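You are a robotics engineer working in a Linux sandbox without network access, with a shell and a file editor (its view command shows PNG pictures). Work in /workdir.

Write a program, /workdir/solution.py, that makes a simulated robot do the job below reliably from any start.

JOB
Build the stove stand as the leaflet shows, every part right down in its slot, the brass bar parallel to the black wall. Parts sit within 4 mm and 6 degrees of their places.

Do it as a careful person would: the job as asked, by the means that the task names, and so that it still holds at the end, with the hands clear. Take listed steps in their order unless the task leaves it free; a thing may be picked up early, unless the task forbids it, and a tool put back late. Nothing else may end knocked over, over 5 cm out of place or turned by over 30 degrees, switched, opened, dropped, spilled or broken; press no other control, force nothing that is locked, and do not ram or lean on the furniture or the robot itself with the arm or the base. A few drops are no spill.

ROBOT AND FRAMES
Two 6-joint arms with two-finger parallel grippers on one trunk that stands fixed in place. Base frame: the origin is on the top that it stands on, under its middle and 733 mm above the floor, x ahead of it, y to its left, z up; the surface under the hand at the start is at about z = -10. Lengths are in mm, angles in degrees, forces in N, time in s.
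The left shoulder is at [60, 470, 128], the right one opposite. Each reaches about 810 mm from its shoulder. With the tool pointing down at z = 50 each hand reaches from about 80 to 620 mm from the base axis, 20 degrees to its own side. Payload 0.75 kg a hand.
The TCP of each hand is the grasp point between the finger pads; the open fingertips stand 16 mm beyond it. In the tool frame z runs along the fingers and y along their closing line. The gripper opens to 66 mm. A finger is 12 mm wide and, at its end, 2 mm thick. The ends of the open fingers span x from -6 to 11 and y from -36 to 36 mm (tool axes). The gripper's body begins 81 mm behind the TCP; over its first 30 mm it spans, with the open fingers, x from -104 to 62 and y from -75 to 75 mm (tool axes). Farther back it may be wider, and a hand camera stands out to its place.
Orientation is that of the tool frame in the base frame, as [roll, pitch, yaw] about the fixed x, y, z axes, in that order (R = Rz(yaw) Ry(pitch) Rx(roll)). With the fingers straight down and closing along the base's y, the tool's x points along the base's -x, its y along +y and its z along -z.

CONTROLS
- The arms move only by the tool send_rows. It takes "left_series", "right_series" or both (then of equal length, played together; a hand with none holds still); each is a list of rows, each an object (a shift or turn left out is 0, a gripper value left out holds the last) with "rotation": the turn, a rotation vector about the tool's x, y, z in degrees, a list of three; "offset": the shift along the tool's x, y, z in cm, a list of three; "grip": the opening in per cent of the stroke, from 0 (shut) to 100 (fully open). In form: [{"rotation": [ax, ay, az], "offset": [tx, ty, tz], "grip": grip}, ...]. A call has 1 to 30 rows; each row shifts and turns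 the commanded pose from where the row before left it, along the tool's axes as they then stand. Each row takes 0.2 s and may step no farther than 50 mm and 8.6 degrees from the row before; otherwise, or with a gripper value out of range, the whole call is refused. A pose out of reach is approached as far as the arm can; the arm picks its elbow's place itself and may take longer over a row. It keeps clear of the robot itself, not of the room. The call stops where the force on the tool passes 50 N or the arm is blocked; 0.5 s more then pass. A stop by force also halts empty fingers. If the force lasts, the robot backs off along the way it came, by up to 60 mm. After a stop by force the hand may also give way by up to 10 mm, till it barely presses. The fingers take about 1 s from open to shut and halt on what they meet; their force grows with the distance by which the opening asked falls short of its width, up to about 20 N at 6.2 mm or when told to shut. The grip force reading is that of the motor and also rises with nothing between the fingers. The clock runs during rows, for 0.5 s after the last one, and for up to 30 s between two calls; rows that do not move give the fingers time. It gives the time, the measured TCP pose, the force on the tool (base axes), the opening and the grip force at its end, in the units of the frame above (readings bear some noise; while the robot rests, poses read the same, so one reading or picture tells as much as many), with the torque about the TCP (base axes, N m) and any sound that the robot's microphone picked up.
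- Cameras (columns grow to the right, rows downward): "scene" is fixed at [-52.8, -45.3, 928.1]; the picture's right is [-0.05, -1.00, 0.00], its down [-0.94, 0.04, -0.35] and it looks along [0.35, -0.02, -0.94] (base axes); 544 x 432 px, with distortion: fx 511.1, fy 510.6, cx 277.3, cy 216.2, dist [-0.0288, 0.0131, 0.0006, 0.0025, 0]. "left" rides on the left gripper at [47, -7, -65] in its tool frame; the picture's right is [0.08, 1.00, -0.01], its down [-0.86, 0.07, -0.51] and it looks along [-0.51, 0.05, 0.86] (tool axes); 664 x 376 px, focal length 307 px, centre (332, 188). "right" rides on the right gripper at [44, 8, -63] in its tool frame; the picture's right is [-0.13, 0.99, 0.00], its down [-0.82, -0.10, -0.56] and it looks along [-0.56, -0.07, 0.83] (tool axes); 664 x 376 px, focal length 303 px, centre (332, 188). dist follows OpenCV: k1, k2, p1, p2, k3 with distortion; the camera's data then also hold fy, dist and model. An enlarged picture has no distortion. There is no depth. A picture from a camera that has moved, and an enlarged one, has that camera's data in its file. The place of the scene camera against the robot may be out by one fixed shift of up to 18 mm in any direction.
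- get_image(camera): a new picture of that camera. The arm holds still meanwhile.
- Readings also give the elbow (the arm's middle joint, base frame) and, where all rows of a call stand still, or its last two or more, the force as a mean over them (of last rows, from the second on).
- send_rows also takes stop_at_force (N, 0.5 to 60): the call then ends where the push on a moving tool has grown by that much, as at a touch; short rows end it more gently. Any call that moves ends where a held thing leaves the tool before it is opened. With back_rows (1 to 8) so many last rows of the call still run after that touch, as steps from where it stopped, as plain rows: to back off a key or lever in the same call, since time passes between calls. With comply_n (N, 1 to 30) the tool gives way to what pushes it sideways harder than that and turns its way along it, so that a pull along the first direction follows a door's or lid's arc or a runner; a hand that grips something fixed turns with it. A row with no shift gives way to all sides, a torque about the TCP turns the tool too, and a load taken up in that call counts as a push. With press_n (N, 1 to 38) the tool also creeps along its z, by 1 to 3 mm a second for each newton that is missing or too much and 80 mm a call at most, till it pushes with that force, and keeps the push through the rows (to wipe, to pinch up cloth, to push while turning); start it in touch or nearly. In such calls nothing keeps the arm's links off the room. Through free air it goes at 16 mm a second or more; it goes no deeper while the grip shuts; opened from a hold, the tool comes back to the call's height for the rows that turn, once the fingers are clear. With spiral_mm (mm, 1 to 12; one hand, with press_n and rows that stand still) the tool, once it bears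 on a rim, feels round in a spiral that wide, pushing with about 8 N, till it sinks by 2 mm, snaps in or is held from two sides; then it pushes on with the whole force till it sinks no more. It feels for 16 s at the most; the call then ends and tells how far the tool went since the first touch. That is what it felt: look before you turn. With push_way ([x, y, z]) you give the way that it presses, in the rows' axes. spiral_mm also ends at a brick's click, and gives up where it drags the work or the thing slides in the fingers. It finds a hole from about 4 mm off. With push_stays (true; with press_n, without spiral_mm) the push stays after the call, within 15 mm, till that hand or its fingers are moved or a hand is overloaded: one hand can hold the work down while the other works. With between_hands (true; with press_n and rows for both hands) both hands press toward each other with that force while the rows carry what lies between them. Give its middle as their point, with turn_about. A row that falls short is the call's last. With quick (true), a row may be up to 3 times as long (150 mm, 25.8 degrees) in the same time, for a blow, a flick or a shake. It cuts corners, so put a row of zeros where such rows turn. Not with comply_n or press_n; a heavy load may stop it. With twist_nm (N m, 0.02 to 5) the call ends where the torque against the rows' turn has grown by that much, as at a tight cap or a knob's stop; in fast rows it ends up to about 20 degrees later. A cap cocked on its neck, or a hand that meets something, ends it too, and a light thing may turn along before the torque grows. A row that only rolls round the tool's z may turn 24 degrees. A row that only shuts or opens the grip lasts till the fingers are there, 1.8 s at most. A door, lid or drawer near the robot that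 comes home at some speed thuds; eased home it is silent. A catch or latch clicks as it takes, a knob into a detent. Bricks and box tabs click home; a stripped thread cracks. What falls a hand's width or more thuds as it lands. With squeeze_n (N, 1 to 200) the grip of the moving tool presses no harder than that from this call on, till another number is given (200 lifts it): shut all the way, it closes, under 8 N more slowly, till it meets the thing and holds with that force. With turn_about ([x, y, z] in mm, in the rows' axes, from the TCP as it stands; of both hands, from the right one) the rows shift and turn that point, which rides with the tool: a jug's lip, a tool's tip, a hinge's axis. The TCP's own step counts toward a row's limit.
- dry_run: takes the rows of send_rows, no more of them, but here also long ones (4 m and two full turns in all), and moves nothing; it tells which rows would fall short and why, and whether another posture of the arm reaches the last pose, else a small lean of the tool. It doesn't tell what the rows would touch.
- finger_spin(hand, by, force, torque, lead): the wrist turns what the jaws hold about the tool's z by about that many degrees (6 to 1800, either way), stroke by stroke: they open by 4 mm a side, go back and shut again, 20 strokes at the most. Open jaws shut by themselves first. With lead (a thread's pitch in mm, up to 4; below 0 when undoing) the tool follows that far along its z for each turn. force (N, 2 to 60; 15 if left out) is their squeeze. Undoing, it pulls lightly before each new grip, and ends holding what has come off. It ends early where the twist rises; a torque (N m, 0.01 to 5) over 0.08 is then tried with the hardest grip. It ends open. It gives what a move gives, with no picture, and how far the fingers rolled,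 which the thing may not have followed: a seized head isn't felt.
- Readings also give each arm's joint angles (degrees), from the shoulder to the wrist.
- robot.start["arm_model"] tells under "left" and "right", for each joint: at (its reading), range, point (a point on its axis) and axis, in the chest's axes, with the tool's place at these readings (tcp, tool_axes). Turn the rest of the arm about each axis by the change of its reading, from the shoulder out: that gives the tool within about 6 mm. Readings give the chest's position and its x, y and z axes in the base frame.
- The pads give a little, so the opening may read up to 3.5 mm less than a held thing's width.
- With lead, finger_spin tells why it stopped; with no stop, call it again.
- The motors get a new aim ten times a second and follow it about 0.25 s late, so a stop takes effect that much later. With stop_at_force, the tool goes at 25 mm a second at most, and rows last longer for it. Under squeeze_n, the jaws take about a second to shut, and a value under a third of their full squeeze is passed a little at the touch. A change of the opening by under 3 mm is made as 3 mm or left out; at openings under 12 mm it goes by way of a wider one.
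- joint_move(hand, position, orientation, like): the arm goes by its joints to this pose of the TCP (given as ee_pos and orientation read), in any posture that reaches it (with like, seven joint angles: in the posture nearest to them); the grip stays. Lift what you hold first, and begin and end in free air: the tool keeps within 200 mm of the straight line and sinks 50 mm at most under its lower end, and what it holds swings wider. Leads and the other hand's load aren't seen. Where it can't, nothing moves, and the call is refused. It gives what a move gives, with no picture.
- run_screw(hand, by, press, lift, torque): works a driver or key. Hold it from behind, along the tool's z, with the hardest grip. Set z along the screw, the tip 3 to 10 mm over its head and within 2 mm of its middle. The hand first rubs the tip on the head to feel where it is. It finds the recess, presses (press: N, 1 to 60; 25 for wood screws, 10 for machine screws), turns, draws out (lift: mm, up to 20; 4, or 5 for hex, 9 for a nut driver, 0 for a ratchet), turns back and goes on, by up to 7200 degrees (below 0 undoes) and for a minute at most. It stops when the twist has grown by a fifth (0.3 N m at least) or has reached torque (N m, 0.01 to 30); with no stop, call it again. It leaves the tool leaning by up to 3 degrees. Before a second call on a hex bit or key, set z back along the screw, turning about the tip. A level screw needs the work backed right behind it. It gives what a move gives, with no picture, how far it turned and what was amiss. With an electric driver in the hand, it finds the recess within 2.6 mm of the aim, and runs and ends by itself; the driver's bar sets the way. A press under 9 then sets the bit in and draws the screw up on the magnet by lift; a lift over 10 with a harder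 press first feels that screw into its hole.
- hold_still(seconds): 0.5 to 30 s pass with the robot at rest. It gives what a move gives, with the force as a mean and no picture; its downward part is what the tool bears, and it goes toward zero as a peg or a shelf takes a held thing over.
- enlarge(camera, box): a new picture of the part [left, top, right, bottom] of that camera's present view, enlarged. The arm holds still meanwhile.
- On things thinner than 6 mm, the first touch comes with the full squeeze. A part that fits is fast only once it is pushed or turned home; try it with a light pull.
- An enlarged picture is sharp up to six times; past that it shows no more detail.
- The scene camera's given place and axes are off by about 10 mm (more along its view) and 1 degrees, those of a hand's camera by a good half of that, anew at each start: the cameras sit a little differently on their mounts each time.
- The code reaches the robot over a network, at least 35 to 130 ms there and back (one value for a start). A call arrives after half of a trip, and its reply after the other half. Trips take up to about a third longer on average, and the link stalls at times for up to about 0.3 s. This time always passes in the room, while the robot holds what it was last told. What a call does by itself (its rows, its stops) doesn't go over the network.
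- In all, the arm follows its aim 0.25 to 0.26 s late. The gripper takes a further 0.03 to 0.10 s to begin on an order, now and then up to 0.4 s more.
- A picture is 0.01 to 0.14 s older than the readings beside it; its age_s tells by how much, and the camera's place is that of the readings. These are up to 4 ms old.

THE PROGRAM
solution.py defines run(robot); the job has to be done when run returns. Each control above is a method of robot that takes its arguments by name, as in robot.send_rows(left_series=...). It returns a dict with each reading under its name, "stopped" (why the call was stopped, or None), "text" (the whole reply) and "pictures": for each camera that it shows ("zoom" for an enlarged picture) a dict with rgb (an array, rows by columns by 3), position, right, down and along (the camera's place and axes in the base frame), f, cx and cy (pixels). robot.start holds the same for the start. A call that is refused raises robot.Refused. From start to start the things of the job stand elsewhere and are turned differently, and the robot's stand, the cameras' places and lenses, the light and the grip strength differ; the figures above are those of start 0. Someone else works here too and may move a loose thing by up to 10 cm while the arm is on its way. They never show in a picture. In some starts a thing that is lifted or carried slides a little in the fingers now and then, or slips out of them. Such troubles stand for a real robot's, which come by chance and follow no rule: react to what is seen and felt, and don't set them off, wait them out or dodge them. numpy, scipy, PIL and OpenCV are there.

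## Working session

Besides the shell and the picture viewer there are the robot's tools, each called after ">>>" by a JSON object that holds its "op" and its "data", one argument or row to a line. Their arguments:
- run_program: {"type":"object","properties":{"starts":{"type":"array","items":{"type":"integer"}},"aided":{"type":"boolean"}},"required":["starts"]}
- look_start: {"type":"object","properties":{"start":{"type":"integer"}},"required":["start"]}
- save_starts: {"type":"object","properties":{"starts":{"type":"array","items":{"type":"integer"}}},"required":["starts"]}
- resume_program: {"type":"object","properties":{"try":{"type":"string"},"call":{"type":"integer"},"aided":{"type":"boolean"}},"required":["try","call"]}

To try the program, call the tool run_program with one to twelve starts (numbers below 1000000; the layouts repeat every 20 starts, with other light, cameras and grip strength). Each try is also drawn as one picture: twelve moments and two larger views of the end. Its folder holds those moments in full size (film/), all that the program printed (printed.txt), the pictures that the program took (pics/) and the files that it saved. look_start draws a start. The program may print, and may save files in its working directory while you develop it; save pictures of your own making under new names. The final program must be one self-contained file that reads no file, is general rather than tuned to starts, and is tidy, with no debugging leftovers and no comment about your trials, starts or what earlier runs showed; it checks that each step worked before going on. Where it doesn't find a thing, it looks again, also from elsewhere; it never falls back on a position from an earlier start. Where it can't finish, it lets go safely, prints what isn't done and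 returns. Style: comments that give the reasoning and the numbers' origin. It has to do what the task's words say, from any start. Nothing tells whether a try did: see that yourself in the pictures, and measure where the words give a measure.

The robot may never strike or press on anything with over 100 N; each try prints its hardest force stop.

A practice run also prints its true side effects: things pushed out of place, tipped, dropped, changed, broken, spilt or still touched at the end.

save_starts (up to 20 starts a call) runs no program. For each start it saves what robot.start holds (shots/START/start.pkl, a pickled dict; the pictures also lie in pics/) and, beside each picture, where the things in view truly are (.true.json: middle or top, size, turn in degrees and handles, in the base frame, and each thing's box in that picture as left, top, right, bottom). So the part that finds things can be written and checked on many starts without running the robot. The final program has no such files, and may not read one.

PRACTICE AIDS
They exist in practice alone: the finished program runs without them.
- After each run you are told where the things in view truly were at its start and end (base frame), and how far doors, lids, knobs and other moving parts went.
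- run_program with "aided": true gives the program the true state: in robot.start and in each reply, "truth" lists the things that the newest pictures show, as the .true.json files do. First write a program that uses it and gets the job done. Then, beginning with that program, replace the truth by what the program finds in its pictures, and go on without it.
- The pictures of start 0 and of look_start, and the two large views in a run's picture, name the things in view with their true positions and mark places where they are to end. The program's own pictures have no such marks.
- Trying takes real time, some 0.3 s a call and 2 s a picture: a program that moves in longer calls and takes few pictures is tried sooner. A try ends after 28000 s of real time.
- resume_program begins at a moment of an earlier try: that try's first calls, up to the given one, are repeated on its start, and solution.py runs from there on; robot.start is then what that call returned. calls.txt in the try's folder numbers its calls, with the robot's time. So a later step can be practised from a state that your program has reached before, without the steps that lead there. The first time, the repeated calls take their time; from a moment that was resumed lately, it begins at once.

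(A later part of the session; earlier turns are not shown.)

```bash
    return T @ pose(-FINGERTIP)


def best_drag(scene, steps):
    """The straight pull at a socket that helps most: its cost, the socket and the foot's poses."""
    s, start, obstacles = scene.scale, scene.foot.pose(), scene.obstacles(scene.foot)
    outline = bulk(rectangle(75 * s, 75 * s, 5), rectangle(75 * s, 75 * s, 12))
    margin = min(15, distance(outline.at(start), obstacles) - 1)
    options = []
    for (i, j), R in product(CORNERS, turns(24)):
        # The fingers' wedge goes 11 mm into a socket.
        socket = np.array([i * SOCKET_OFFSET, j * SOCKET_OFFSET, FOOT_TOP - 11]) * s
        step, path = 10 * R[:3, 0], [start]
        while len(path) < 20:
            # A flat thing that is pulled at one point swings round behind it like a trailer.
            # Pushed, it would swerve to either side.
            point = apply(path[-1], socket)
            lever = (point - path[-1][:3, 3]) * (1, 1, 0)
            swing = np.cross(lever, step)[2] / ((90 * s) ** 2 + lever @ lever)
            path = path + [pose(step) @ about(point, turn(Z, swing)) @ path[-1]]
            if lever @ step < -200 or distance(outline.at(path[-1]), obstacles) < margin:
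                break
            cost = max(stretch(scene, path[-1], steps), -12) + 0.5 * len(path)
            options.append((cost, socket, path))
    return min(options, key=lambda option: option[0], default=(np.inf, None, None))


def drag_foot(scene, socket, path):
    foot = scene.foot
    arm = scene.nearest_arm(apply(path[0], socket))
    scene.travel(arm, shift(z=50) @ hook(arm, apply(path[0], socket)))
    locate(scene, arm, foot)
    hooks = [hook(arm, apply(foot.pose() @ inv(path[0]) @ T, socket)) for T in path]
    arm.open_to(0)
    arm.reach(shift(z=17) @ hooks[0])
    arm.align(shift(z=17) @ hooks[0], FINGERTIP, lambda: norm((arm.pose() - hooks[0])[:2, 3]) / 2)
    arm.lower((arm.pose() - hooks[0])[2, 3])
    arm.drag(hooks[1:])
    tip = apply(arm.pose(), FINGERTIP)
    end = min(path, key=lambda T: norm(apply(T, socket) - tip))
    foot.put(pose((tip - apply(end, socket)) * (1, 1, 0)) @ end)
    arm.lift(55)
    scene.face(arm, foot.pose()[:3, 3])
    arm.open_to(STROKE)
    view = scene.look(arm, [foot], 40)
    fit = max((scene.fit(foot, spread(6, 6, 2, .4, .4, 5), [view],
                         about(tip, turn(Z, swing * DEG)) @ foot.pose())
               for swing in range(-24, 25, 12)), key=lambda fit: fit.support)
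    if fit.support < FOUND:
        raise scene.lose(foot)
    foot.put(fit.pose)


def bring_foot_in_reach(scene, steps, due):
    """Slides the foot, which is too heavy to lift, till the steps that are due can be done."""
    for _ in range(5):
        now = stretch(scene, scene.foot.pose(), steps)
        note("stretch", now, stretch(scene, scene.foot.pose(), due))
        if stretch(scene, scene.foot.pose(), due) < 8:
            return
        then, socket, path = best_drag(scene, steps)
        note("DRAG", now, then, socket, path and d6(inv(path[0]) @ path[-1]))
        if then > now - 5:
            return
        drag_foot(scene, socket, path[:9])      # the forecast is rough, so look again after 80 mm
EOF
cat > src/z_job.py <<'EOF'


# ---------------------------------------------------------------- the job

def leaflet_steps(scene):
    """The leaflet's steps, as a part's name and its seat in the foot's frame."""
    s, foot, sides = scene.scale, scene.foot.pose(), turns(4)

    def far_first(seats, arm):
        return sorted(seats, key=lambda seat: -norm((foot @ seat)[:3, 3] - arm.shoulder))

    posts = [R @ shift(SOCKET_OFFSET * s, SOCKET_OFFSET * s, SOCKET_FLOOR * s) for R in sides]
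    front, *rest = sorted(sides, key=lambda R: (foot @ R)[0, 1])
    wall = shift(0, SOCKET_OFFSET * s, FOOT_TOP * s)
    bar = front @ shift(z=(FOOT_TOP + WALL_HEIGHT - NOTCH_DEPTH) * s)
    return [("dish", shift(z=RECESS_FLOOR * s)),
            ("burner", shift(z=(RECESS_FLOOR + DISH_FLOOR) * s)),
            *(("post", seat) for seat in far_first(posts, scene.arms[0])),
            *(("red wall", seat) for seat in far_first([R @ wall for R in rest], scene.arms[1])),
            ("black wall", front @ wall), ("brass bar", bar), ("steel bar", bar @ sides[1])]


def step_back(scene):
    """Gets both hands into free air after a step that failed."""
    for arm in scene.arms:
        for part in scene.on(arm):
            if not holds(arm, part.width()):
                scene.lose(part)
        if not scene.on(arm):
            arm.open_to(arm.gap() + 13)
        with suppress(Trouble):
            scene.rise(arm)


def assemble(scene):
    failures = 0
    while len(scene.built) < 12:
        checkpoint(scene)
        try:
            for thing in list(scene.lost):
                recover(scene, thing)
            done = len(scene.built)
            if done <= 2:       # the sockets are still free to pull the foot by
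                if not any(map(scene.on, scene.arms)):
                    left = leaflet_steps(scene)[done:]
                    bring_foot_in_reach(scene, left, left if done == 2 else left[:1])
                scene.steps = leaflet_steps(scene)
            name, seat = scene.steps[done]
            plan = make_plan(scene, scene.supply(name), seat)
            if plan.part.site is not plan.arm:
                pick(scene, plan)
            place(scene, plan)
            failures = 0
        except Trouble as trouble:
            note("TROUBLE", trouble)
            step_back(scene)
            failures += 1
            if failures > 5:
                raise


def run(robot):
    scene = Scene(robot)
    try:
        survey(scene)
        assemble(scene)
        print("The stand is built.")
    except Trouble as trouble:
        print(f"Not done: {trouble}.")
    for arm in scene.arms:
        scene.park(arm)
EOF
cat > src/h_rescue.py <<'EOF'


def recover(scene, thing):
    if thing.name not in TINTS:
        dropped(scene, thing)
    search(scene, thing)
EOF
python3 - <<'EOF'
p='/workdir/src/bb_overhead.py';s=open(p).read()
s=s.replace('''           "red": (-20, 17, .5, 1)}''','''           "red": (-25, 17, .35, 1), "grey": (0, 361, -1, .28)}''')
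s=s.replace('''    def tint(self, colour, z, size):
        """The share of a colour around each cell."""
        share = sum(say * coloured(image, colour) for image, say in self.level(z))
        return cv2.blur(share, (round(size / CELL),) * 2)
''','''    def tint(self, colour, z):
        """The share of the views in which each cell has a colour."""
        return sum(say * coloured(image, colour) for image, say in self.level(z))

    def read(self, values, points):
        index = np.round((points - self.cells[0, 0])[:, :2] / CELL).astype(int)
        return values[tuple(np.clip(index, 0, np.array(values.shape) - 1).T)]
''')
s=s.replace('''class Overhead:''','''def smoothed(values, width):
    return cv2.blur(values, (round(width / CELL),) * 2)


class Overhead:''').replace("cv2.blur(h, (15, 15))","smoothed(h, 45)")
open(p,'w').write(s)
p='/workdir/src/a_geom.py';s=open(p).read()
s=s.replace('''    def thinned(self''','''    def grown(self, margin):
        return Shape(self.points, self.directions, [s - (0, 0, 0, margin) for s in self.solids])

    def thinned(self''')
open(p,'w').write(s)
EOF
cat > dev/h0.py <<'EOF'


# ---- dev harness
import pickle, time, os
np.set_printoptions(precision=2,suppress=True,linewidth=220)
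NAMES={'cast foot':'foot','priming dish':'dish','purple burner':'burner','grooved post':'post','vented wall':'red wall','port wall':'black wall','brass cross bar':'brass bar','steel cross bar':'steel bar','post holder':'post holder','plate holder':'plate holder','leaflet':'leaflet'}
def tpose(t): return shift(t['centre'][0],t['centre'][1],t['foot_top_z'][0])@turn(Z,t['yaw']*DEG)
CALLS=[0];TIME=[0]
def note(*a):
    with open('log.txt','a') as f: print(f'[{CALLS[0]}]',*[round(float(x),2) if isinstance(x,(float,np.floating)) else x for x in a],file=f)
def d6(T): return untwist(T)/spread(*[1]*6)
BEST={}
def show(tag,fit):
    note('   ',tag,d6(inv(fit.guess)@fit.pose),'sup',fit.support,fit.count)
    if BEST.get((CALLS[0],tag),-1)>fit.support: return
    BEST[CALLS[0],tag]=fit.support
    os.makedirs('ov',exist_ok=True)
    pl=fit.shape.at(fit.pose)
    for i,v in enumerate(fit.views):
        im=v.rgb.copy();ok=v.shows(pl.points,pl.solids+fit.cover)
        for u in v.project(pl.points[ok]).round().astype(int): im[u[1],u[0]]=(0,255,0)
        cv2.putText(im,f'{CALLS[0]} {tag} {fit.support:.2f}',(3,14),0,.5,(0,0,255),1)
        cv2.imwrite(f'ov/{CALLS[0]:04d}_{tag.replace(" ","_")}{i}.jpg',im[...,::-1],[cv2.IMWRITE_JPEG_QUALITY,90,cv2.IMWRITE_JPEG_SAMPLING_FACTOR,cv2.IMWRITE_JPEG_SAMPLING_FACTOR_444])
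class Wrap:
    def __init__(s,r): s._r=r;s.start=r.start;s.Refused=r.Refused
    def __getattr__(s,n):
        def f(**k):
            CALLS[0]+=1;r=getattr(s._r,n)(**k);TIME[0]=r.get('t',TIME[0])
            extra=[l for l in r['text'].split('\n') if any(w in l for w in('short','sound','heard','thud','click'))]
            if r.get('stopped') or extra: note('REPLY',r.get('t'),r.get('stopped'),extra)
            if r.get('truth'): TRUTH[:]=r['truth']
            return r
        return f
TRUTH=[]
def flat(sc):
    A={a:a.side for a in sc.arms}
    ref=lambda x:None if x is None else A[x] if x in A else sc.things.index(x)
    return dict(calls=CALLS[0],rd={k:v for k,v in sc.arms[0].readings.items() if k!='pictures'},arms=[{k:getattr(a,k) for k in('calibration','aim','lead','mount')} for a in sc.arms],
      things=[(t.name,t.scale,t.local,ref(t.site)) for t in sc.things],fx=[(f.points,f.directions,f.solids) for f in sc.fixtures[len(ROBOT_STANDS):]],scale=sc.scale,table=sc.table,
      lost=[ref(t) for t in sc.lost],built=[(ref(t),s) for t,s in sc.built.items()],steps=getattr(sc,'steps',None),truth=list(TRUTH))
def checkpoint(sc):
    note('CHECKPOINT',len(sc.built),TIME[0]);pickle.dump(flat(sc),open(f'ck{CALLS[0]}.pkl','wb'))
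def unflat(w,d):
    sc=Scene(w);CALLS[0]=d['calls']
    sc.arms[0].readings.update(d['rd'])
    for a,s in zip(sc.arms,d['arms']): a.__dict__.update(s)
    sc.things=[Thing(n,s,l) for n,s,l,_ in d['things']]
    for t,(*_,r) in zip(sc.things,d['things']): t.site=None if r is None else sc.things[r] if isinstance(r,int) else sc.arms[r=='right']
    sc.fixtures+=[Shape(*f) for f in d['fx']];sc.scale,sc.table=d['scale'],d['table'];sc.foot=sc.things[0]
    sc.lost=[sc.things[i] for i in d['lost']];sc.built={sc.things[i]:s for i,s in d['built']};sc.steps=d['steps']
    return sc
def restore(robot,path):
    w=Wrap(robot);w.start=dict(pickle.load(open(os.path.dirname(path)+'/start.pkl','rb')));pickle.dump(w.start,open('start.pkl','wb'))
    return unflat(w,pickle.load(open(path,'rb')))
def vflat(v): return dict(rgb=v.rgb,f=v.f,cx=v.centre[0]+.5,cy=v.centre[1]+.5),v.camera,v.fingers
class Quit(BaseException): pass
def dropped(sc,thing):
    p=np.r_[thing.pose()[:2,3],sc.table];vs=[];note('DROPPED',thing.name,thing.pose()[:3,3]);print('DROPPED',thing.name,thing.pose()[:3,3].round(),CALLS[0])
    for a in sorted(sc.arms,key=lambda a:norm(p-a.shoulder)):
        a.open_to(STROKE)
        for h in(-40,40):
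            if norm(p-a.shoulder)<720:
                with suppress(Trouble): sc.face(a,p,h);vs.append(sc.look(a))
    pickle.dump(dict(flat(sc),views=[vflat(v) for v in vs]),open(f'drop{CALLS[0]}.pkl','wb'))
    raise Quit
_run=run
def run(robot):
    pickle.dump(robot.start,open('start.pkl','wb'))
    with suppress(Quit): _run(Wrap(robot))
EOF
ls src; ./mk.sh dev/h0.py; python3 -m pyflakes solution.py 2>&1 | head; head -c 0 /dev/null; grep -n "^# ------" solution.py
```

```text
a_geom.py
b_vision.py
bb_overhead.py
c_arm.py
d_scene.py
e_survey.py
f_handle.py
g_drag.py
h_rescue.py
z_job.py
1769 solution.py
python3.13: No module named pyflakes
26:# ---------------------------------------------------------------- geometry
177:# ---------------------------------------------------------------- the kit
288:# ---------------------------------------------------------------- the gripper
341:# ---------------------------------------------------------------- fitting shapes to pictures
531:# ---------------------------------------------------------------- searching the table
613:# ---------------------------------------------------------------- the arms
878:# ---------------------------------------------------------------- the workplace
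1044:# ---------------------------------------------------------------- calibration
1151:# ---------------------------------------------------------------- finding the things
1272:# ---------------------------------------------------------------- planning
1344:# ---------------------------------------------------------------- measuring at the work
1439:# ---------------------------------------------------------------- picking and placing
1538:# ---------------------------------------------------------------- sliding the foot
1632:# ---------------------------------------------------------------- the job
```

```bash
cd /workdir && ls && wc -l src/* dev/h0.py && cat mk.sh && cat src/a_geom.py
```

```text
__pycache__
data
dev
mk.sh
mont.py
old
pics
runs
shots
solution.py
src
start0
tab.py
  338 src/a_geom.py
  190 src/b_vision.py
   82 src/bb_overhead.py
  265 src/c_arm.py
  166 src/d_scene.py
  228 src/e_survey.py
  266 src/f_handle.py
   88 src/g_drag.py
    6 src/h_rescue.py
   71 src/z_job.py
   69 dev/h0.py
 1769 total
#!/bin/sh
# ./mk.sh [harness files...]
cd /workdir && cat src/*.py "$@" > solution.py && python3 -m py_compile solution.py && wc -l solution.py
"""Builds the stove stand: dish, burner, posts, red walls, black wall, brass bar, steel bar.

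The fits leave about half a millimetre, while the arms are read millimetres and degrees off. So
everything is measured against the work itself, by fitting the parts' edges to the pictures of the
two hand cameras: one hand carries a part while the other watches from the side.

Lengths are in mm. A pose is a 4 x 4 matrix; a twist is a shift followed by a rotation vector.
"""
from collections import namedtuple
from contextlib import suppress
from copy import copy
from functools import cached_property
from itertools import product

import cv2
import numpy as np
from numpy.linalg import inv, norm
from scipy.optimize import least_squares
from scipy.spatial import ConvexHull
from scipy.spatial.transform import Rotation

DEG = np.pi / 180
X, Y, Z = np.eye(3)


# ---------------------------------------------------------------- geometry

def pose(position=(0, 0, 0), axes=np.eye(3)):
    T = np.eye(4)
    T[:3, :3], T[:3, 3] = axes, position
    return T


def shift(x=0, y=0, z=0):
    return pose((x, y, z))


def twist(v):
    return pose(v[:3], cv2.Rodrigues(np.array(v[3:], float))[0])


def untwist(T):
    return np.r_[T[:3, 3], Rotation.from_matrix(T[:3, :3]).as_rotvec()]


def turn(axis, angle):
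    return twist(np.concatenate([(0, 0, 0), axis * angle]))


def about(point, T):
    """The motion T with its centre of rotation at a point."""
    return pose(point) @ T @ pose(-np.asarray(point))


def apply(T, points):
    return points @ T[:3, :3].T + T[:3, 3]


def blend(A, B, share):
    """The pose that lies a share of the straight way from A to B."""
    return A @ twist(share * untwist(inv(A) @ B))


def turns(count):
    """Equal turns about z that make up a full one."""
    return [turn(Z, 2 * np.pi * k / count) for k in range(count)]


def angle_between(A, B):
    return norm(untwist(inv(A) @ B)[3:])


def yaw_of(T):
    return np.arctan2(T[1, 0], T[0, 0])


def unit(v):
    return v / (norm(v, axis=-1, keepdims=True) + 1e-12)


def spread(x, y, z, roll, pitch, yaw):
    """Standard deviations of a pose along and about its own axes, from mm and degrees."""
    return np.array([x, y, z, roll * DEG, pitch * DEG, yaw * DEG])


def rectangle(half_x, half_y, z, x=0, y=0):
    signs = [(-1, -1), (1, -1), (1, 1), (-1, 1), (-1, -1)]
    return np.array([(x + i * half_x, y + j * half_y, z) for i, j in signs], float)


def circle(radius, z, sides=60):
    angles = np.linspace(0, 2 * np.pi, sides + 1)
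    return np.c_[radius * np.cos(angles), radius * np.sin(angles), np.full(sides + 1, z)]


def solid(*outlines):
    """The convex hull of some outlines, as planes (a, b, c, d) that are negative inside."""
    return np.unique(ConvexHull(np.vstack(outlines)).equations.round(6), axis=0)


def block(half_x, half_y, bottom, top, x=0, y=0):
    return solid(rectangle(half_x, half_y, bottom, x, y), rectangle(half_x, half_y, top, x, y))


def clearance(points, solids):
    """About how far the nearest of the points stays from the solids; negative inside."""
    return min((points @ s[:, :3].T + s[:, 3]).max(axis=1).min() for s in solids)


def hidden(points, eye, solids):
    """Which points have a solid between them and the eye."""
    result = np.zeros(len(points), bool)
    for planes in solids:
        # Solids count as 0.1 mm smaller, so that an edge isn't hidden by the face that it lies on.
        near = points @ planes[:, :3].T + planes[:, 3] + 0.1
        slope = eye @ planes[:, :3].T + planes[:, 3] + 0.1 - near
        crossing = -near / np.where(slope == 0, 1e-9, slope)
        enters = np.where(slope < 0, crossing, 0).max(axis=1)
        leaves = np.where(slope >= 0, crossing, 1).min(axis=1)
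        result |= enters < leaves
    return result


class Shape:
    """Points along a thing's edges, the edges' directions there, and its bulk as convex solids."""

    def __init__(self, points=(), directions=(), solids=()):
        self.points = np.reshape(points, (-1, 3))
        self.directions = np.reshape(directions, (-1, 3))
        self.solids = list(solids)

    @classmethod
    def drawn(cls, lines, solids, step):
        points, directions = [], []
        for line in lines:
            for a, b in zip(line[:-1], line[1:]):
                count = max(1, round(norm(b - a) / step))
                points += [a + (b - a) * (i + 0.5) / count for i in range(count)]
                directions += [unit(b - a)] * count
        return cls(points, directions, solids)

    @cached_property
    def bounds(self):
        return self.points.min(axis=0), self.points.max(axis=0)

    def at(self, T):
        back = inv(T)
        return Shape(apply(T, self.points), self.directions @ T[:3, :3].T,
                     [s @ back for s in self.solids])

    def scaled(self, factor):
        return Shape(self.points * factor, self.directions,
                     [s * (1, 1, 1, factor) for s in self.solids])

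    def grown(self, margin):
        return Shape(self.points, self.directions, [s - (0, 0, 0, margin) for s in self.solids])

    def thinned(self, step):
        return Shape(self.points[::step], self.directions[::step], self.solids)

    def __add__(self, other):
        return Shape(np.vstack([self.points, other.points]),
                     np.vstack([self.directions, other.directions]), self.solids + other.solids)


def distance(shape, others):
    """How far a shape stays from some others, up to 30 mm."""
    result = 30
    for other in others:
        if np.all(np.maximum(shape.bounds[0] - other.bounds[1],
                             other.bounds[0] - shape.bounds[1]) < 30):
            result = min(result, clearance(shape.points, other.solids),
                         clearance(other.points, shape.solids))
    return result


# ---------------------------------------------------------------- the kit

# The proportions are measured in enlarged pictures, for a foot 150 wide. The kit's size varies
# as a whole and is found at run time. Each thing's origin is the middle of its underside.
FOOT_TOP = 24
SOCKET_OFFSET = 52
SOCKET_FLOOR = 5
RECESS_FLOOR = 18
DISH_RADIUS, DISH_HEIGHT, DISH_FLOOR = 29, 16, 2
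BURNER_RADIUS, BURNER_HEIGHT = 26.5, 36
POST_HALF, POST_HEIGHT = 9, 93
WALL_HALF, WALL_HEIGHT, NOTCH_DEPTH = 47, 70, 12
BAR_HALF, BAR_HEIGHT = 64, 22
PLATE_HALF = 1.25
POST_SLOTS = (-75, -25, 25, 75)
PLATE_SLOTS = (-95, -57, -19, 19, 57, 95)
SLOT_FLOOR = {"post": 6, "wall": 6, "bar": 12}
CORNERS = list(product((-1, 1), repeat=2))


def foot_shape():
    sockets = [rectangle(9.4, 9.4, FOOT_TOP, i * SOCKET_OFFSET, j * SOCKET_OFFSET)
               for i, j in CORNERS]
    return (Shape.drawn([rectangle(74.9, 74.9, FOOT_TOP), circle(30, FOOT_TOP)],
                        [block(75, 75, 0, FOOT_TOP)], 4)
            + Shape.drawn(sockets, [], 2))


def holder_shape(half_x, half_y, height):
    top = rectangle(half_x, half_y, height)
    uprights = [np.array([p, p * (1, 1, 0)]) for p in top[:4]]
    return Shape.drawn([top, top * (1, 1, 0), *uprights], [block(half_x, half_y, 0, height)], 4)


def dish_shape():
    lines = [circle(DISH_RADIUS, DISH_HEIGHT), circle(DISH_RADIUS - 1, DISH_HEIGHT),
             circle(DISH_RADIUS, 0)]
    return Shape.drawn(lines, [solid(lines[0], lines[2])], 3)


def burner_shape():
    lines = [circle(20.5, BURNER_HEIGHT), circle(BURNER_RADIUS, 28), circle(BURNER_RADIUS, 5)]
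    return Shape.drawn(lines, [solid(*(line[::2] for line in lines))], 3)


def post_shape():
    """A square bar with a groove 3.7 wide and 5 deep down each side."""
    h, lip, core = POST_HALF, 1.85, POST_HALF - 5
    side = np.array([(h, -h, 0), (h, -lip, 0), (core, -lip, 0), (core, lip, 0), (h, lip, 0),
                     (h, h, 0)])
    up = Z * POST_HEIGHT
    lines = [side, side + up] + [np.array([p, p + up]) for p in side[[0, 1, 4]]]
    solids = [block((h - lip) / 2, (h - lip) / 2, 0, POST_HEIGHT, i * (h + lip) / 2,
                    j * (h + lip) / 2) for i, j in CORNERS]
    return Shape.drawn([apply(R, line) for R in turns(4) for line in lines],
                       solids + [block(core, core, 0, POST_HEIGHT)], 2)


def plate_shape(half_profile, half_length, height):
    """A plate along x, from the right half of its outline as (x, z)."""
    half = np.array([(x, PLATE_HALF, z) for x, z in half_profile])
    lines = [half * (i, j, 1) for i, j in CORNERS]
    lines += [np.array([(i * half_length, y, z) for y in (-PLATE_HALF, PLATE_HALF)])
              for i in (-1, 1) for z in (0, height)]
    return Shape.drawn(lines, [block(half_length, PLATE_HALF, 0, height)], 1.6)


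def wall_shape(port):
    h = WALL_HEIGHT
    under = [(24, 0)] if port else [(0, 0)]
    notch = [(4.9, h), (1.9, h - 3), (1.9, h - NOTCH_DEPTH), (0, h - NOTCH_DEPTH)]
    return plate_shape(under + [(WALL_HALF, 0), (WALL_HALF, h)] + notch, WALL_HALF, h)


def bar_shape(lap_on_top):
    """A bar with four teeth at each end of its top, and a lap half way through its middle."""
    h = BAR_HEIGHT
    teeth = [p for x in (56, 46, 36, 26) for p in ((x + 3, h), (x, h - 2), (x - 3, h))]
    rest = [(BAR_HALF, 0), (BAR_HALF, h)] + teeth
    if lap_on_top:
        profile = [(0, 0)] + rest + [(3.9, h), (1.8, h - 2), (1.8, h / 2), (0, h / 2)]
    else:
        profile = [(0, h / 2), (1.8, h / 2), (1.8, 2), (3.9, 0)] + rest + [(0, h)]
    return plate_shape(profile, BAR_HALF, h)


SHAPES = {
    "foot": foot_shape(),
    "post holder": holder_shape(105, 30, 22),
    "plate holder": holder_shape(115, 75, 20),
    "dish": dish_shape(),
    "burner": burner_shape(),
    "post": post_shape(),
    "red wall": wall_shape(port=False),
    "black wall": wall_shape(port=True),
    "brass bar": bar_shape(lap_on_top=True),
    "steel bar": bar_shape(lap_on_top=False),
}

# How far above its seat a part begins to enter it, and its play while it stands in a slot.
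ENTRY = {"dish": FOOT_TOP - RECESS_FLOOR, "burner": DISH_HEIGHT - DISH_FLOOR,
         "post": FOOT_TOP - SOCKET_FLOOR, "wall": SOCKET_FLOOR + POST_HEIGHT - FOOT_TOP,
         "bar": NOTCH_DEPTH}
# How far a part's ends lie from its middle, and how much they may be off along and across it.
SLACK = {"dish": (0, .8, .8), "burner": (0, 1.2, 1.2), "post": (POST_HALF, .7, .7),
         "wall": (WALL_HALF, 1, .6), "bar": (SOCKET_OFFSET, .6, .8)}
PLAY = {"dish": spread(1, 1, 2, 2, 2, .1), "burner": spread(1.5, 1.5, 2, 2, 2, .1),
        "post": spread(1, 1, 1, 1, 1, 4), "wall": spread(1.5, 1, 1, 2.5, .5, .7),
        "bar": spread(1.5, 1, 1, 3, .5, .7)}


# ---------------------------------------------------------------- the gripper

STROKE = 66
FINGERTIP = np.array([2.5, 0, 16])      # middle of the fingers' ends in the tool frame
JOINT_LEVERS = np.array([500, 400, 300, 200, 200, 100])     # the hand's way per radian, roughly
DOWN = turn(Y, np.pi)                   # fingers straight down, camera towards the base's -x


def finger_shape(gap, margin=0.0):
    """The two wedges as the hand's own camera sees them; the slopes are fitted to its pictures."""
    lines, solids = [], []
    for side in (-1, 1):
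        mirror = np.array([1, side, 1])
        near, far = np.array([(7.5, gap / 2 - 0.13, 16), (-2.45, gap / 2 - 0.13, 16)])
        outer = near + 1.67 * Y
        lines += [np.array(line) * mirror for line in (
            (near, far), (outer, outer + 14 * np.array([0.2, 0.44, -1])),
            (far, far + 22 * np.array([-0.36, 0.1, -1])))]
        tip = rectangle(5 + margin, 0.9 + margin, 16 + margin, 2.5, gap / 2 + 0.8)
        root = rectangle(32 + margin, 22 + margin, -81, -5, gap / 2 + 22)
        solids.append(solid(tip * mirror, root * mirror))
    return Shape.drawn(lines, solids, 1)


def gripper_body():
    """The finger rails across y, the bracket along x, the camera under its end, and the wrist."""
    boxes = [(30, 75, -120, -81, 0), (88, 28, -160, -81, -26), (16, 20, -81, -55, 50),
             (32, 40, -215, -160, 0)]
    lines = [rectangle(x, y, z, middle) for x, y, *ends, middle in boxes for z in ends]
    return Shape.drawn(lines, [block(*box) for box in boxes], 12)


GRIPPER_BODY = gripper_body()


def gripper_shape(gap):
    return finger_shape(gap).thinned(3) + GRIPPER_BODY


def bulk(*outlines):
    return Shape.drawn(outlines, [solid(*outlines)], 15)


FOREARM = bulk(*(rectangle(42, 48, z) for z in range(-40, 341, 38)))     # from the elbow on
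# The robot's own standing parts: the scene camera's pole with its base, which leans back from the
# origin, and each arm's base plate and column.
ROBOT_STANDS = [bulk(circle(60, -10, 12), circle(45, 130, 12)),
                bulk(circle(30, 130, 12), circle(30, 450, 12) - 80 * X)] + [
    shape.at(shift(y=side * 470)) for side in (-1, 1) for shape in (
        bulk(rectangle(155, 123, -10, 5), rectangle(155, 123, 15, 5)),
        bulk(circle(75, 0, 12), circle(75, 170, 12)).at(shift(60)))]
```

```bash
cd /workdir && cat src/b_vision.py src/bb_overhead.py
```

```text
# ---------------------------------------------------------------- fitting shapes to pictures

BINS = 8        # classes of edge direction, 22.5 degrees each


def direction_bin(normals):
    return np.round(np.arctan2(normals[..., 1], normals[..., 0]) / np.pi * BINS).astype(int) % BINS


def colour_gradient(image):
    """Per pixel, the slope (levels per px) of the colour channel that changes most."""
    dx = cv2.Sobel(image, cv2.CV_32F, 1, 0, scale=1 / 8)
    dy = cv2.Sobel(image, cv2.CV_32F, 0, 1, scale=1 / 8)
    channel = (dx * dx + dy * dy).argmax(axis=2)[..., None]
    return [np.take_along_axis(d, channel, 2)[..., 0] for d in (dx, dy)]


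def edge_distances(dx, dy, threshold):
    """For each class of direction, each pixel's distance to the nearest edge running that way."""
    gain = 100
    edges = cv2.Canny((dx * gain).astype(np.int16), (dy * gain).astype(np.int16),
                      threshold * gain, 1.7 * threshold * gain, L2gradient=True)
    rows, columns = np.nonzero(edges)
    classes = np.arctan2(dy[rows, columns], dx[rows, columns]) / np.pi * BINS
    maps = []
    for k in range(BINS):
        chosen = abs((classes - k + BINS / 2) % BINS - BINS / 2) < 1
        blank = np.ones(edges.shape, np.uint8)
        blank[rows[chosen], columns[chosen]] = 0
        maps.append(cv2.distanceTransform(blank, cv2.DIST_L2, 3))
    return np.minimum(maps, 1000)


class View:
    """One picture, with its camera's pose in whichever frame is being worked in."""

    def __init__(self, picture, camera, fingers):
        self.rgb = np.asarray(picture["rgb"])
        self.size = np.array(self.rgb.shape[1::-1])
        self.f = picture["f"]
        # cx and cy count from the picture's corner, array indices from the first pixel's middle.
        self.centre = np.array([picture["cx"], picture["cy"]]) - 0.5
        self.camera = camera
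        self.fingers = fingers      # solids in the camera's frame

    def moved(self, camera, fingers):
        """The same picture with better knowledge of where it was taken from."""
        view = copy(self)
        view.camera, view.fingers = camera, fingers
        return view

    @cached_property
    def image(self):
        return cv2.GaussianBlur(self.rgb.astype(np.float32), (0, 0), 0.8)

    @cached_property
    def gradient(self):
        return colour_gradient(self.image)

    @cached_property
    def threshold(self):
        """The weakest slope that counts as an edge. Most pixels show nothing but the grain."""
        return max(1.0, 2.6 * float(np.percentile(np.hypot(*self.gradient)[::3, ::3], 40)))

    @cached_property
    def distances(self):
        return edge_distances(*self.gradient, self.threshold)

    def project(self, points):
        local = apply(inv(self.camera), points)
        return self.centre + self.f * local[..., :2] / np.maximum(local[..., 2:], 5)

    def shows(self, points, solids=()):
        pixels = self.project(points)
        shown = np.all((pixels > 3) & (pixels < self.size - 4), axis=1)
        shown[shown] = ~hidden(apply(inv(self.camera), points[shown]), np.zeros(3), self.fingers)
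        shown[shown] = ~hidden(points[shown], self.camera[:3, 3], solids)
        return shown

    def sample(self, pixels):
        pixels = np.asarray(pixels, np.float32)
        return cv2.remap(self.image, pixels[..., 0], pixels[..., 1], cv2.INTER_LINEAR,
                         borderMode=cv2.BORDER_REPLICATE)

    def linearise(self, T, points, directions):
        """The edge points' pixels, their normals, and how the pixels follow a twist of T."""
        pixels = self.project(apply(T, points))
        along = unit(self.project(apply(T, points + 0.01 * directions)) - pixels)
        flow = np.stack([(self.project(apply(T @ twist(1e-4 * e), points)) - pixels) / 1e-4
                         for e in np.eye(6)], axis=2)
        return pixels, along[:, ::-1] * (1, -1), flow

    def edge_offsets(self, pixels, normals, reach):
        """How far along each normal the picture has an edge, to a fraction of a pixel, or inf."""
        steps = np.arange(-reach - 1.5, reach + 1.6, 0.5)
        line = pixels[:, None] + steps[:, None] * normals[:, None]
        along = (normals[:, ::-1] * (1, -1))[:, None]
        profile = np.mean([self.sample(line + k * along) for k in (-1.5, 0, 1.5)], axis=0)
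        slope = abs(profile[:, 4:] - profile[:, :-4]).max(axis=2) / 2
        before, here, after = slope[:, :-2], slope[:, 1:-1], slope[:, 2:]
        steps = steps[3:-3]
        peaks = (here >= before) & (here > after) & (here > 0.8 * self.threshold)
        merit = peaks * here * np.exp(-(steps / reach) ** 2)
        best = np.arange(len(pixels)), merit.argmax(axis=1)
        bend = np.minimum(before[best] - 2 * here[best] + after[best], -1e-6)
        offsets = steps[best[1]] + 0.25 * (before[best] - after[best]) / bend
        return np.where(peaks[best], offsets, np.inf)


class Fit:
    """The pose near a guess at which a shape's edges lie best on the edges in some views.

    sigma is the guess's spread and cover holds the solids that may be in the way. Afterwards,
    support is the share of the visible edge points that the pictures bear out, count is the
    number of those points, and error is the spread that is left.
    """

    def __init__(self, shape, guess, sigma, views, cover=(), trials=1500):
        self.shape, self.guess, self.sigma = shape, guess, sigma
        self.views, self.cover = views, list(cover)
        self.pose, self.support, self.count, self.error = guess, 0.0, 0, sigma
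        self.search(trials)
        self.refine()

    def visible(self, most):
        """For each view, up to so many of the edge points that it shows, with their directions."""
        placed = self.shape.at(self.pose)
        for view in self.views:
            shown = np.flatnonzero(view.shows(placed.points, placed.solids + self.cover))
            if len(shown) >= 8:
                shown = shown[np.linspace(0, len(shown) - 1, min(most, len(shown))).astype(int)]
                yield view, self.shape.points[shown], self.shape.directions[shown]

    def search(self, trials):
        """Breeds random poses from coarse to fine; a local fit would stick on a parallel edge."""
        seen = list(self.visible(150 // len(self.views) + 20))
        if not seen or not trials:
            return
        linear = [view.linearise(self.guess, points, ways) for view, points, ways in seen]
        flow = np.vstack([f for *_, f in linear]) * self.sigma
        moments, axes = np.linalg.eigh(np.einsum("nki,nkj->ij", flow, flow) / len(flow))
        pixels_per_sigma = np.sqrt(np.maximum(moments, 1e-9))
        tolerance = max(1.5, 0.6 * pixels_per_sigma[-1])
        random = np.random.default_rng(0)
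        tries = random.normal(size=(trials, 6)) * 1.2
        tries[0] = 0
        while True:
            twists = tries * self.sigma
            turns = Rotation.from_rotvec(twists[:, 3:]).as_matrix().transpose(0, 2, 1)
            hits = []
            for (view, points, _), (_, normals, _) in zip(seen, linear):
                pixels = view.project(apply(self.guess, points @ turns + twists[:, None, :3]))
                pixels = np.clip(pixels + 0.5, 0, view.size - 1).astype(int)
                gaps = view.distances[direction_bin(normals), pixels[..., 1], pixels[..., 0]]
                hits.append(np.maximum(0, 1 - gaps / (1.5 * tolerance)))
            merit = np.hstack(hits).mean(axis=1) - 0.002 * (tries ** 2).sum(axis=1)
            parents = tries[np.argsort(-merit)[:trials // 60]]
            if tolerance <= 1.0:
                break
            tolerance = max(1.0, 0.65 * tolerance)
            steps = random.normal(size=(len(parents), 24, 6))
            steps *= np.minimum(0.6, 0.7 * tolerance / pixels_per_sigma)
            tries = np.vstack([parents, (parents[:, None] + steps @ axes.T).reshape(-1, 6)])
        self.pose = self.guess @ twist(parents[0] * self.sigma)

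    def refine(self):
        """Robust Gauss-Newton steps on the distances to the edges, held by the guess."""
        seen = list(self.visible(500))
        if not seen:
            return
        for reach in (4, 3, 3, 2, 2, 2):
            slopes, offsets = [], []
            for view, points, directions in seen:
                pixels, normals, flow = view.linearise(self.pose, points, directions)
                slopes.append(np.einsum("nk,nki->ni", normals, flow))
                offsets.append(view.edge_offsets(pixels, normals, reach))
            slopes, offsets = np.vstack(slopes), np.concatenate(offsets)
            found = np.isfinite(offsets)
            slopes, offsets, step = slopes[found], offsets[found], np.zeros(6)
            pull = untwist(inv(self.guess) @ self.pose) / self.sigma ** 2
            for _ in range(3):
                weighted = slopes.T / (1 + ((offsets - slopes @ step) / (reach / 4)) ** 2)
                information = weighted @ slopes + np.diag(self.sigma ** -2.0)
                step = np.linalg.solve(information, weighted @ offsets - pull)
            self.pose = self.pose @ twist(step)
        self.count = int((abs(offsets - slopes @ step) < 1.2).sum())
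        self.support = self.count / len(found)
        self.error = np.sqrt(np.diag(inv(information)))


# ---------------------------------------------------------------- searching the table

CELL = 3        # mm; about one pixel of a picture from across the table
# Ranges of hue (degrees) and saturation, wide enough for the cameras' colour casts.
COLOURS = {"wood": (12, 50, .33, .8), "brass": (24, 62, .6, 1), "purple": (255, 335, .25, 1),
           "red": (-25, 17, .35, 1), "grey": (0, 361, -1, .28)}


def coloured(rgb, colour):
    hue, saturation, _ = cv2.split(cv2.cvtColor(rgb, cv2.COLOR_RGB2HSV))
    first, last, palest, deepest = COLOURS[colour]
    return ((hue - first) % 360 < last - first) & (saturation > palest) & (saturation <= deepest)


def smoothed(values, width):
    return cv2.blur(values, (round(width / CELL),) * 2)


class Overhead:
    """What some views show of a stretch of the table, laid out as if seen from straight above.

    An edge that truly lies at a given height falls on the same cells from every side. The
    leaflet's drawings of the parts don't.
    """

    def __init__(self, views, middle, half, cover=()):
        self.views, self.cover, self.levels = views, list(cover), {}
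        spans = [np.arange(m - h, m + h, CELL) for m, h in zip(middle, half)]
        self.cells = np.stack(np.meshgrid(*spans, [0.0], indexing="ij"), axis=-1)[:, :, 0]

    def level(self, z):
        """Each view laid out at a height, and each one's say over each cell."""
        size = self.cells.shape[1::-1]
        coarse = self.cells[2::4, 2::4] + z * Z
        images = [view.sample(view.project(self.cells + z * Z)) for view in self.views]
        shown = [view.shows(coarse.reshape(-1, 3), self.cover).reshape(coarse.shape[:2])
                 for view in self.views]
        shown = np.array([cv2.resize(np.float32(s), size) > 0.9 for s in shown], np.float32)
        return zip(images, shown / (shown.sum(axis=0) + 0.3))

    def edges(self, z):
        """For each direction, how much better than its surroundings each cell shows an edge."""
        if z not in self.levels:
            total = np.zeros((BINS, *self.cells.shape[:2]), np.float32)
            for image, say in self.level(z):
                if say.any():
                    hits = np.maximum(0, 1 - edge_distances(*colour_gradient(image), 2) / 2.5)
                    total += say * (hits - np.array([smoothed(h, 45) for h in hits]) / 2)
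            self.levels[z] = total
        return self.levels[z]

    def tint(self, colour, z):
        """The share of the views in which each cell has a colour."""
        return sum(say * coloured(image, colour) for image, say in self.level(z))

    def read(self, values, points):
        index = np.round((points - self.cells[0, 0])[:, :2] / CELL).astype(int)
        return values[tuple(np.clip(index, 0, np.array(values.shape) - 1).T)]

    def scores(self, shape):
        """How well a shape's level edges that show from above are borne out, at each cell."""
        chosen = np.flatnonzero((abs(shape.directions[:, 2]) < 0.2)
                                & ~hidden(shape.points * (0.98, 0.98, 1), 1e5 * Z, shape.solids))
        chosen = chosen[::len(chosen) // 100 + 1]
        total = np.zeros(self.cells.shape[:2], np.float32)
        for (x, y, z), way in zip(shape.points[chosen], shape.directions[chosen]):
            hits = self.edges(4 * round(z / 4))[direction_bin(way[:2] * (-1, 1))]
            total += cv2.warpAffine(hits, np.array([[1, 0, -y / CELL], [0, 1, -x / CELL]]),
                                    hits.shape[::-1], flags=cv2.INTER_NEAREST)
        return total / len(chosen)

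    def find(self, shape, rests, bonus=0, count=3):
        """The best places for a shape in any of some poses over the origin, with their scores."""
        best, which = np.full(self.cells.shape[:2], -1.0), np.zeros(self.cells.shape[:2], int)
        for k, rest in enumerate(rests):
            scores = self.scores(shape.at(rest)) + bonus
            best, which = np.maximum(best, scores), np.where(scores > best, k, which)
        peaks = np.argwhere(best == cv2.dilate(best, np.ones((21, 21))))
        peaks = sorted(map(tuple, peaks), key=lambda cell: -best[cell])[:count]
        return [(best[cell], pose(self.cells[cell]) @ rests[which[cell]]) for cell in peaks]
```

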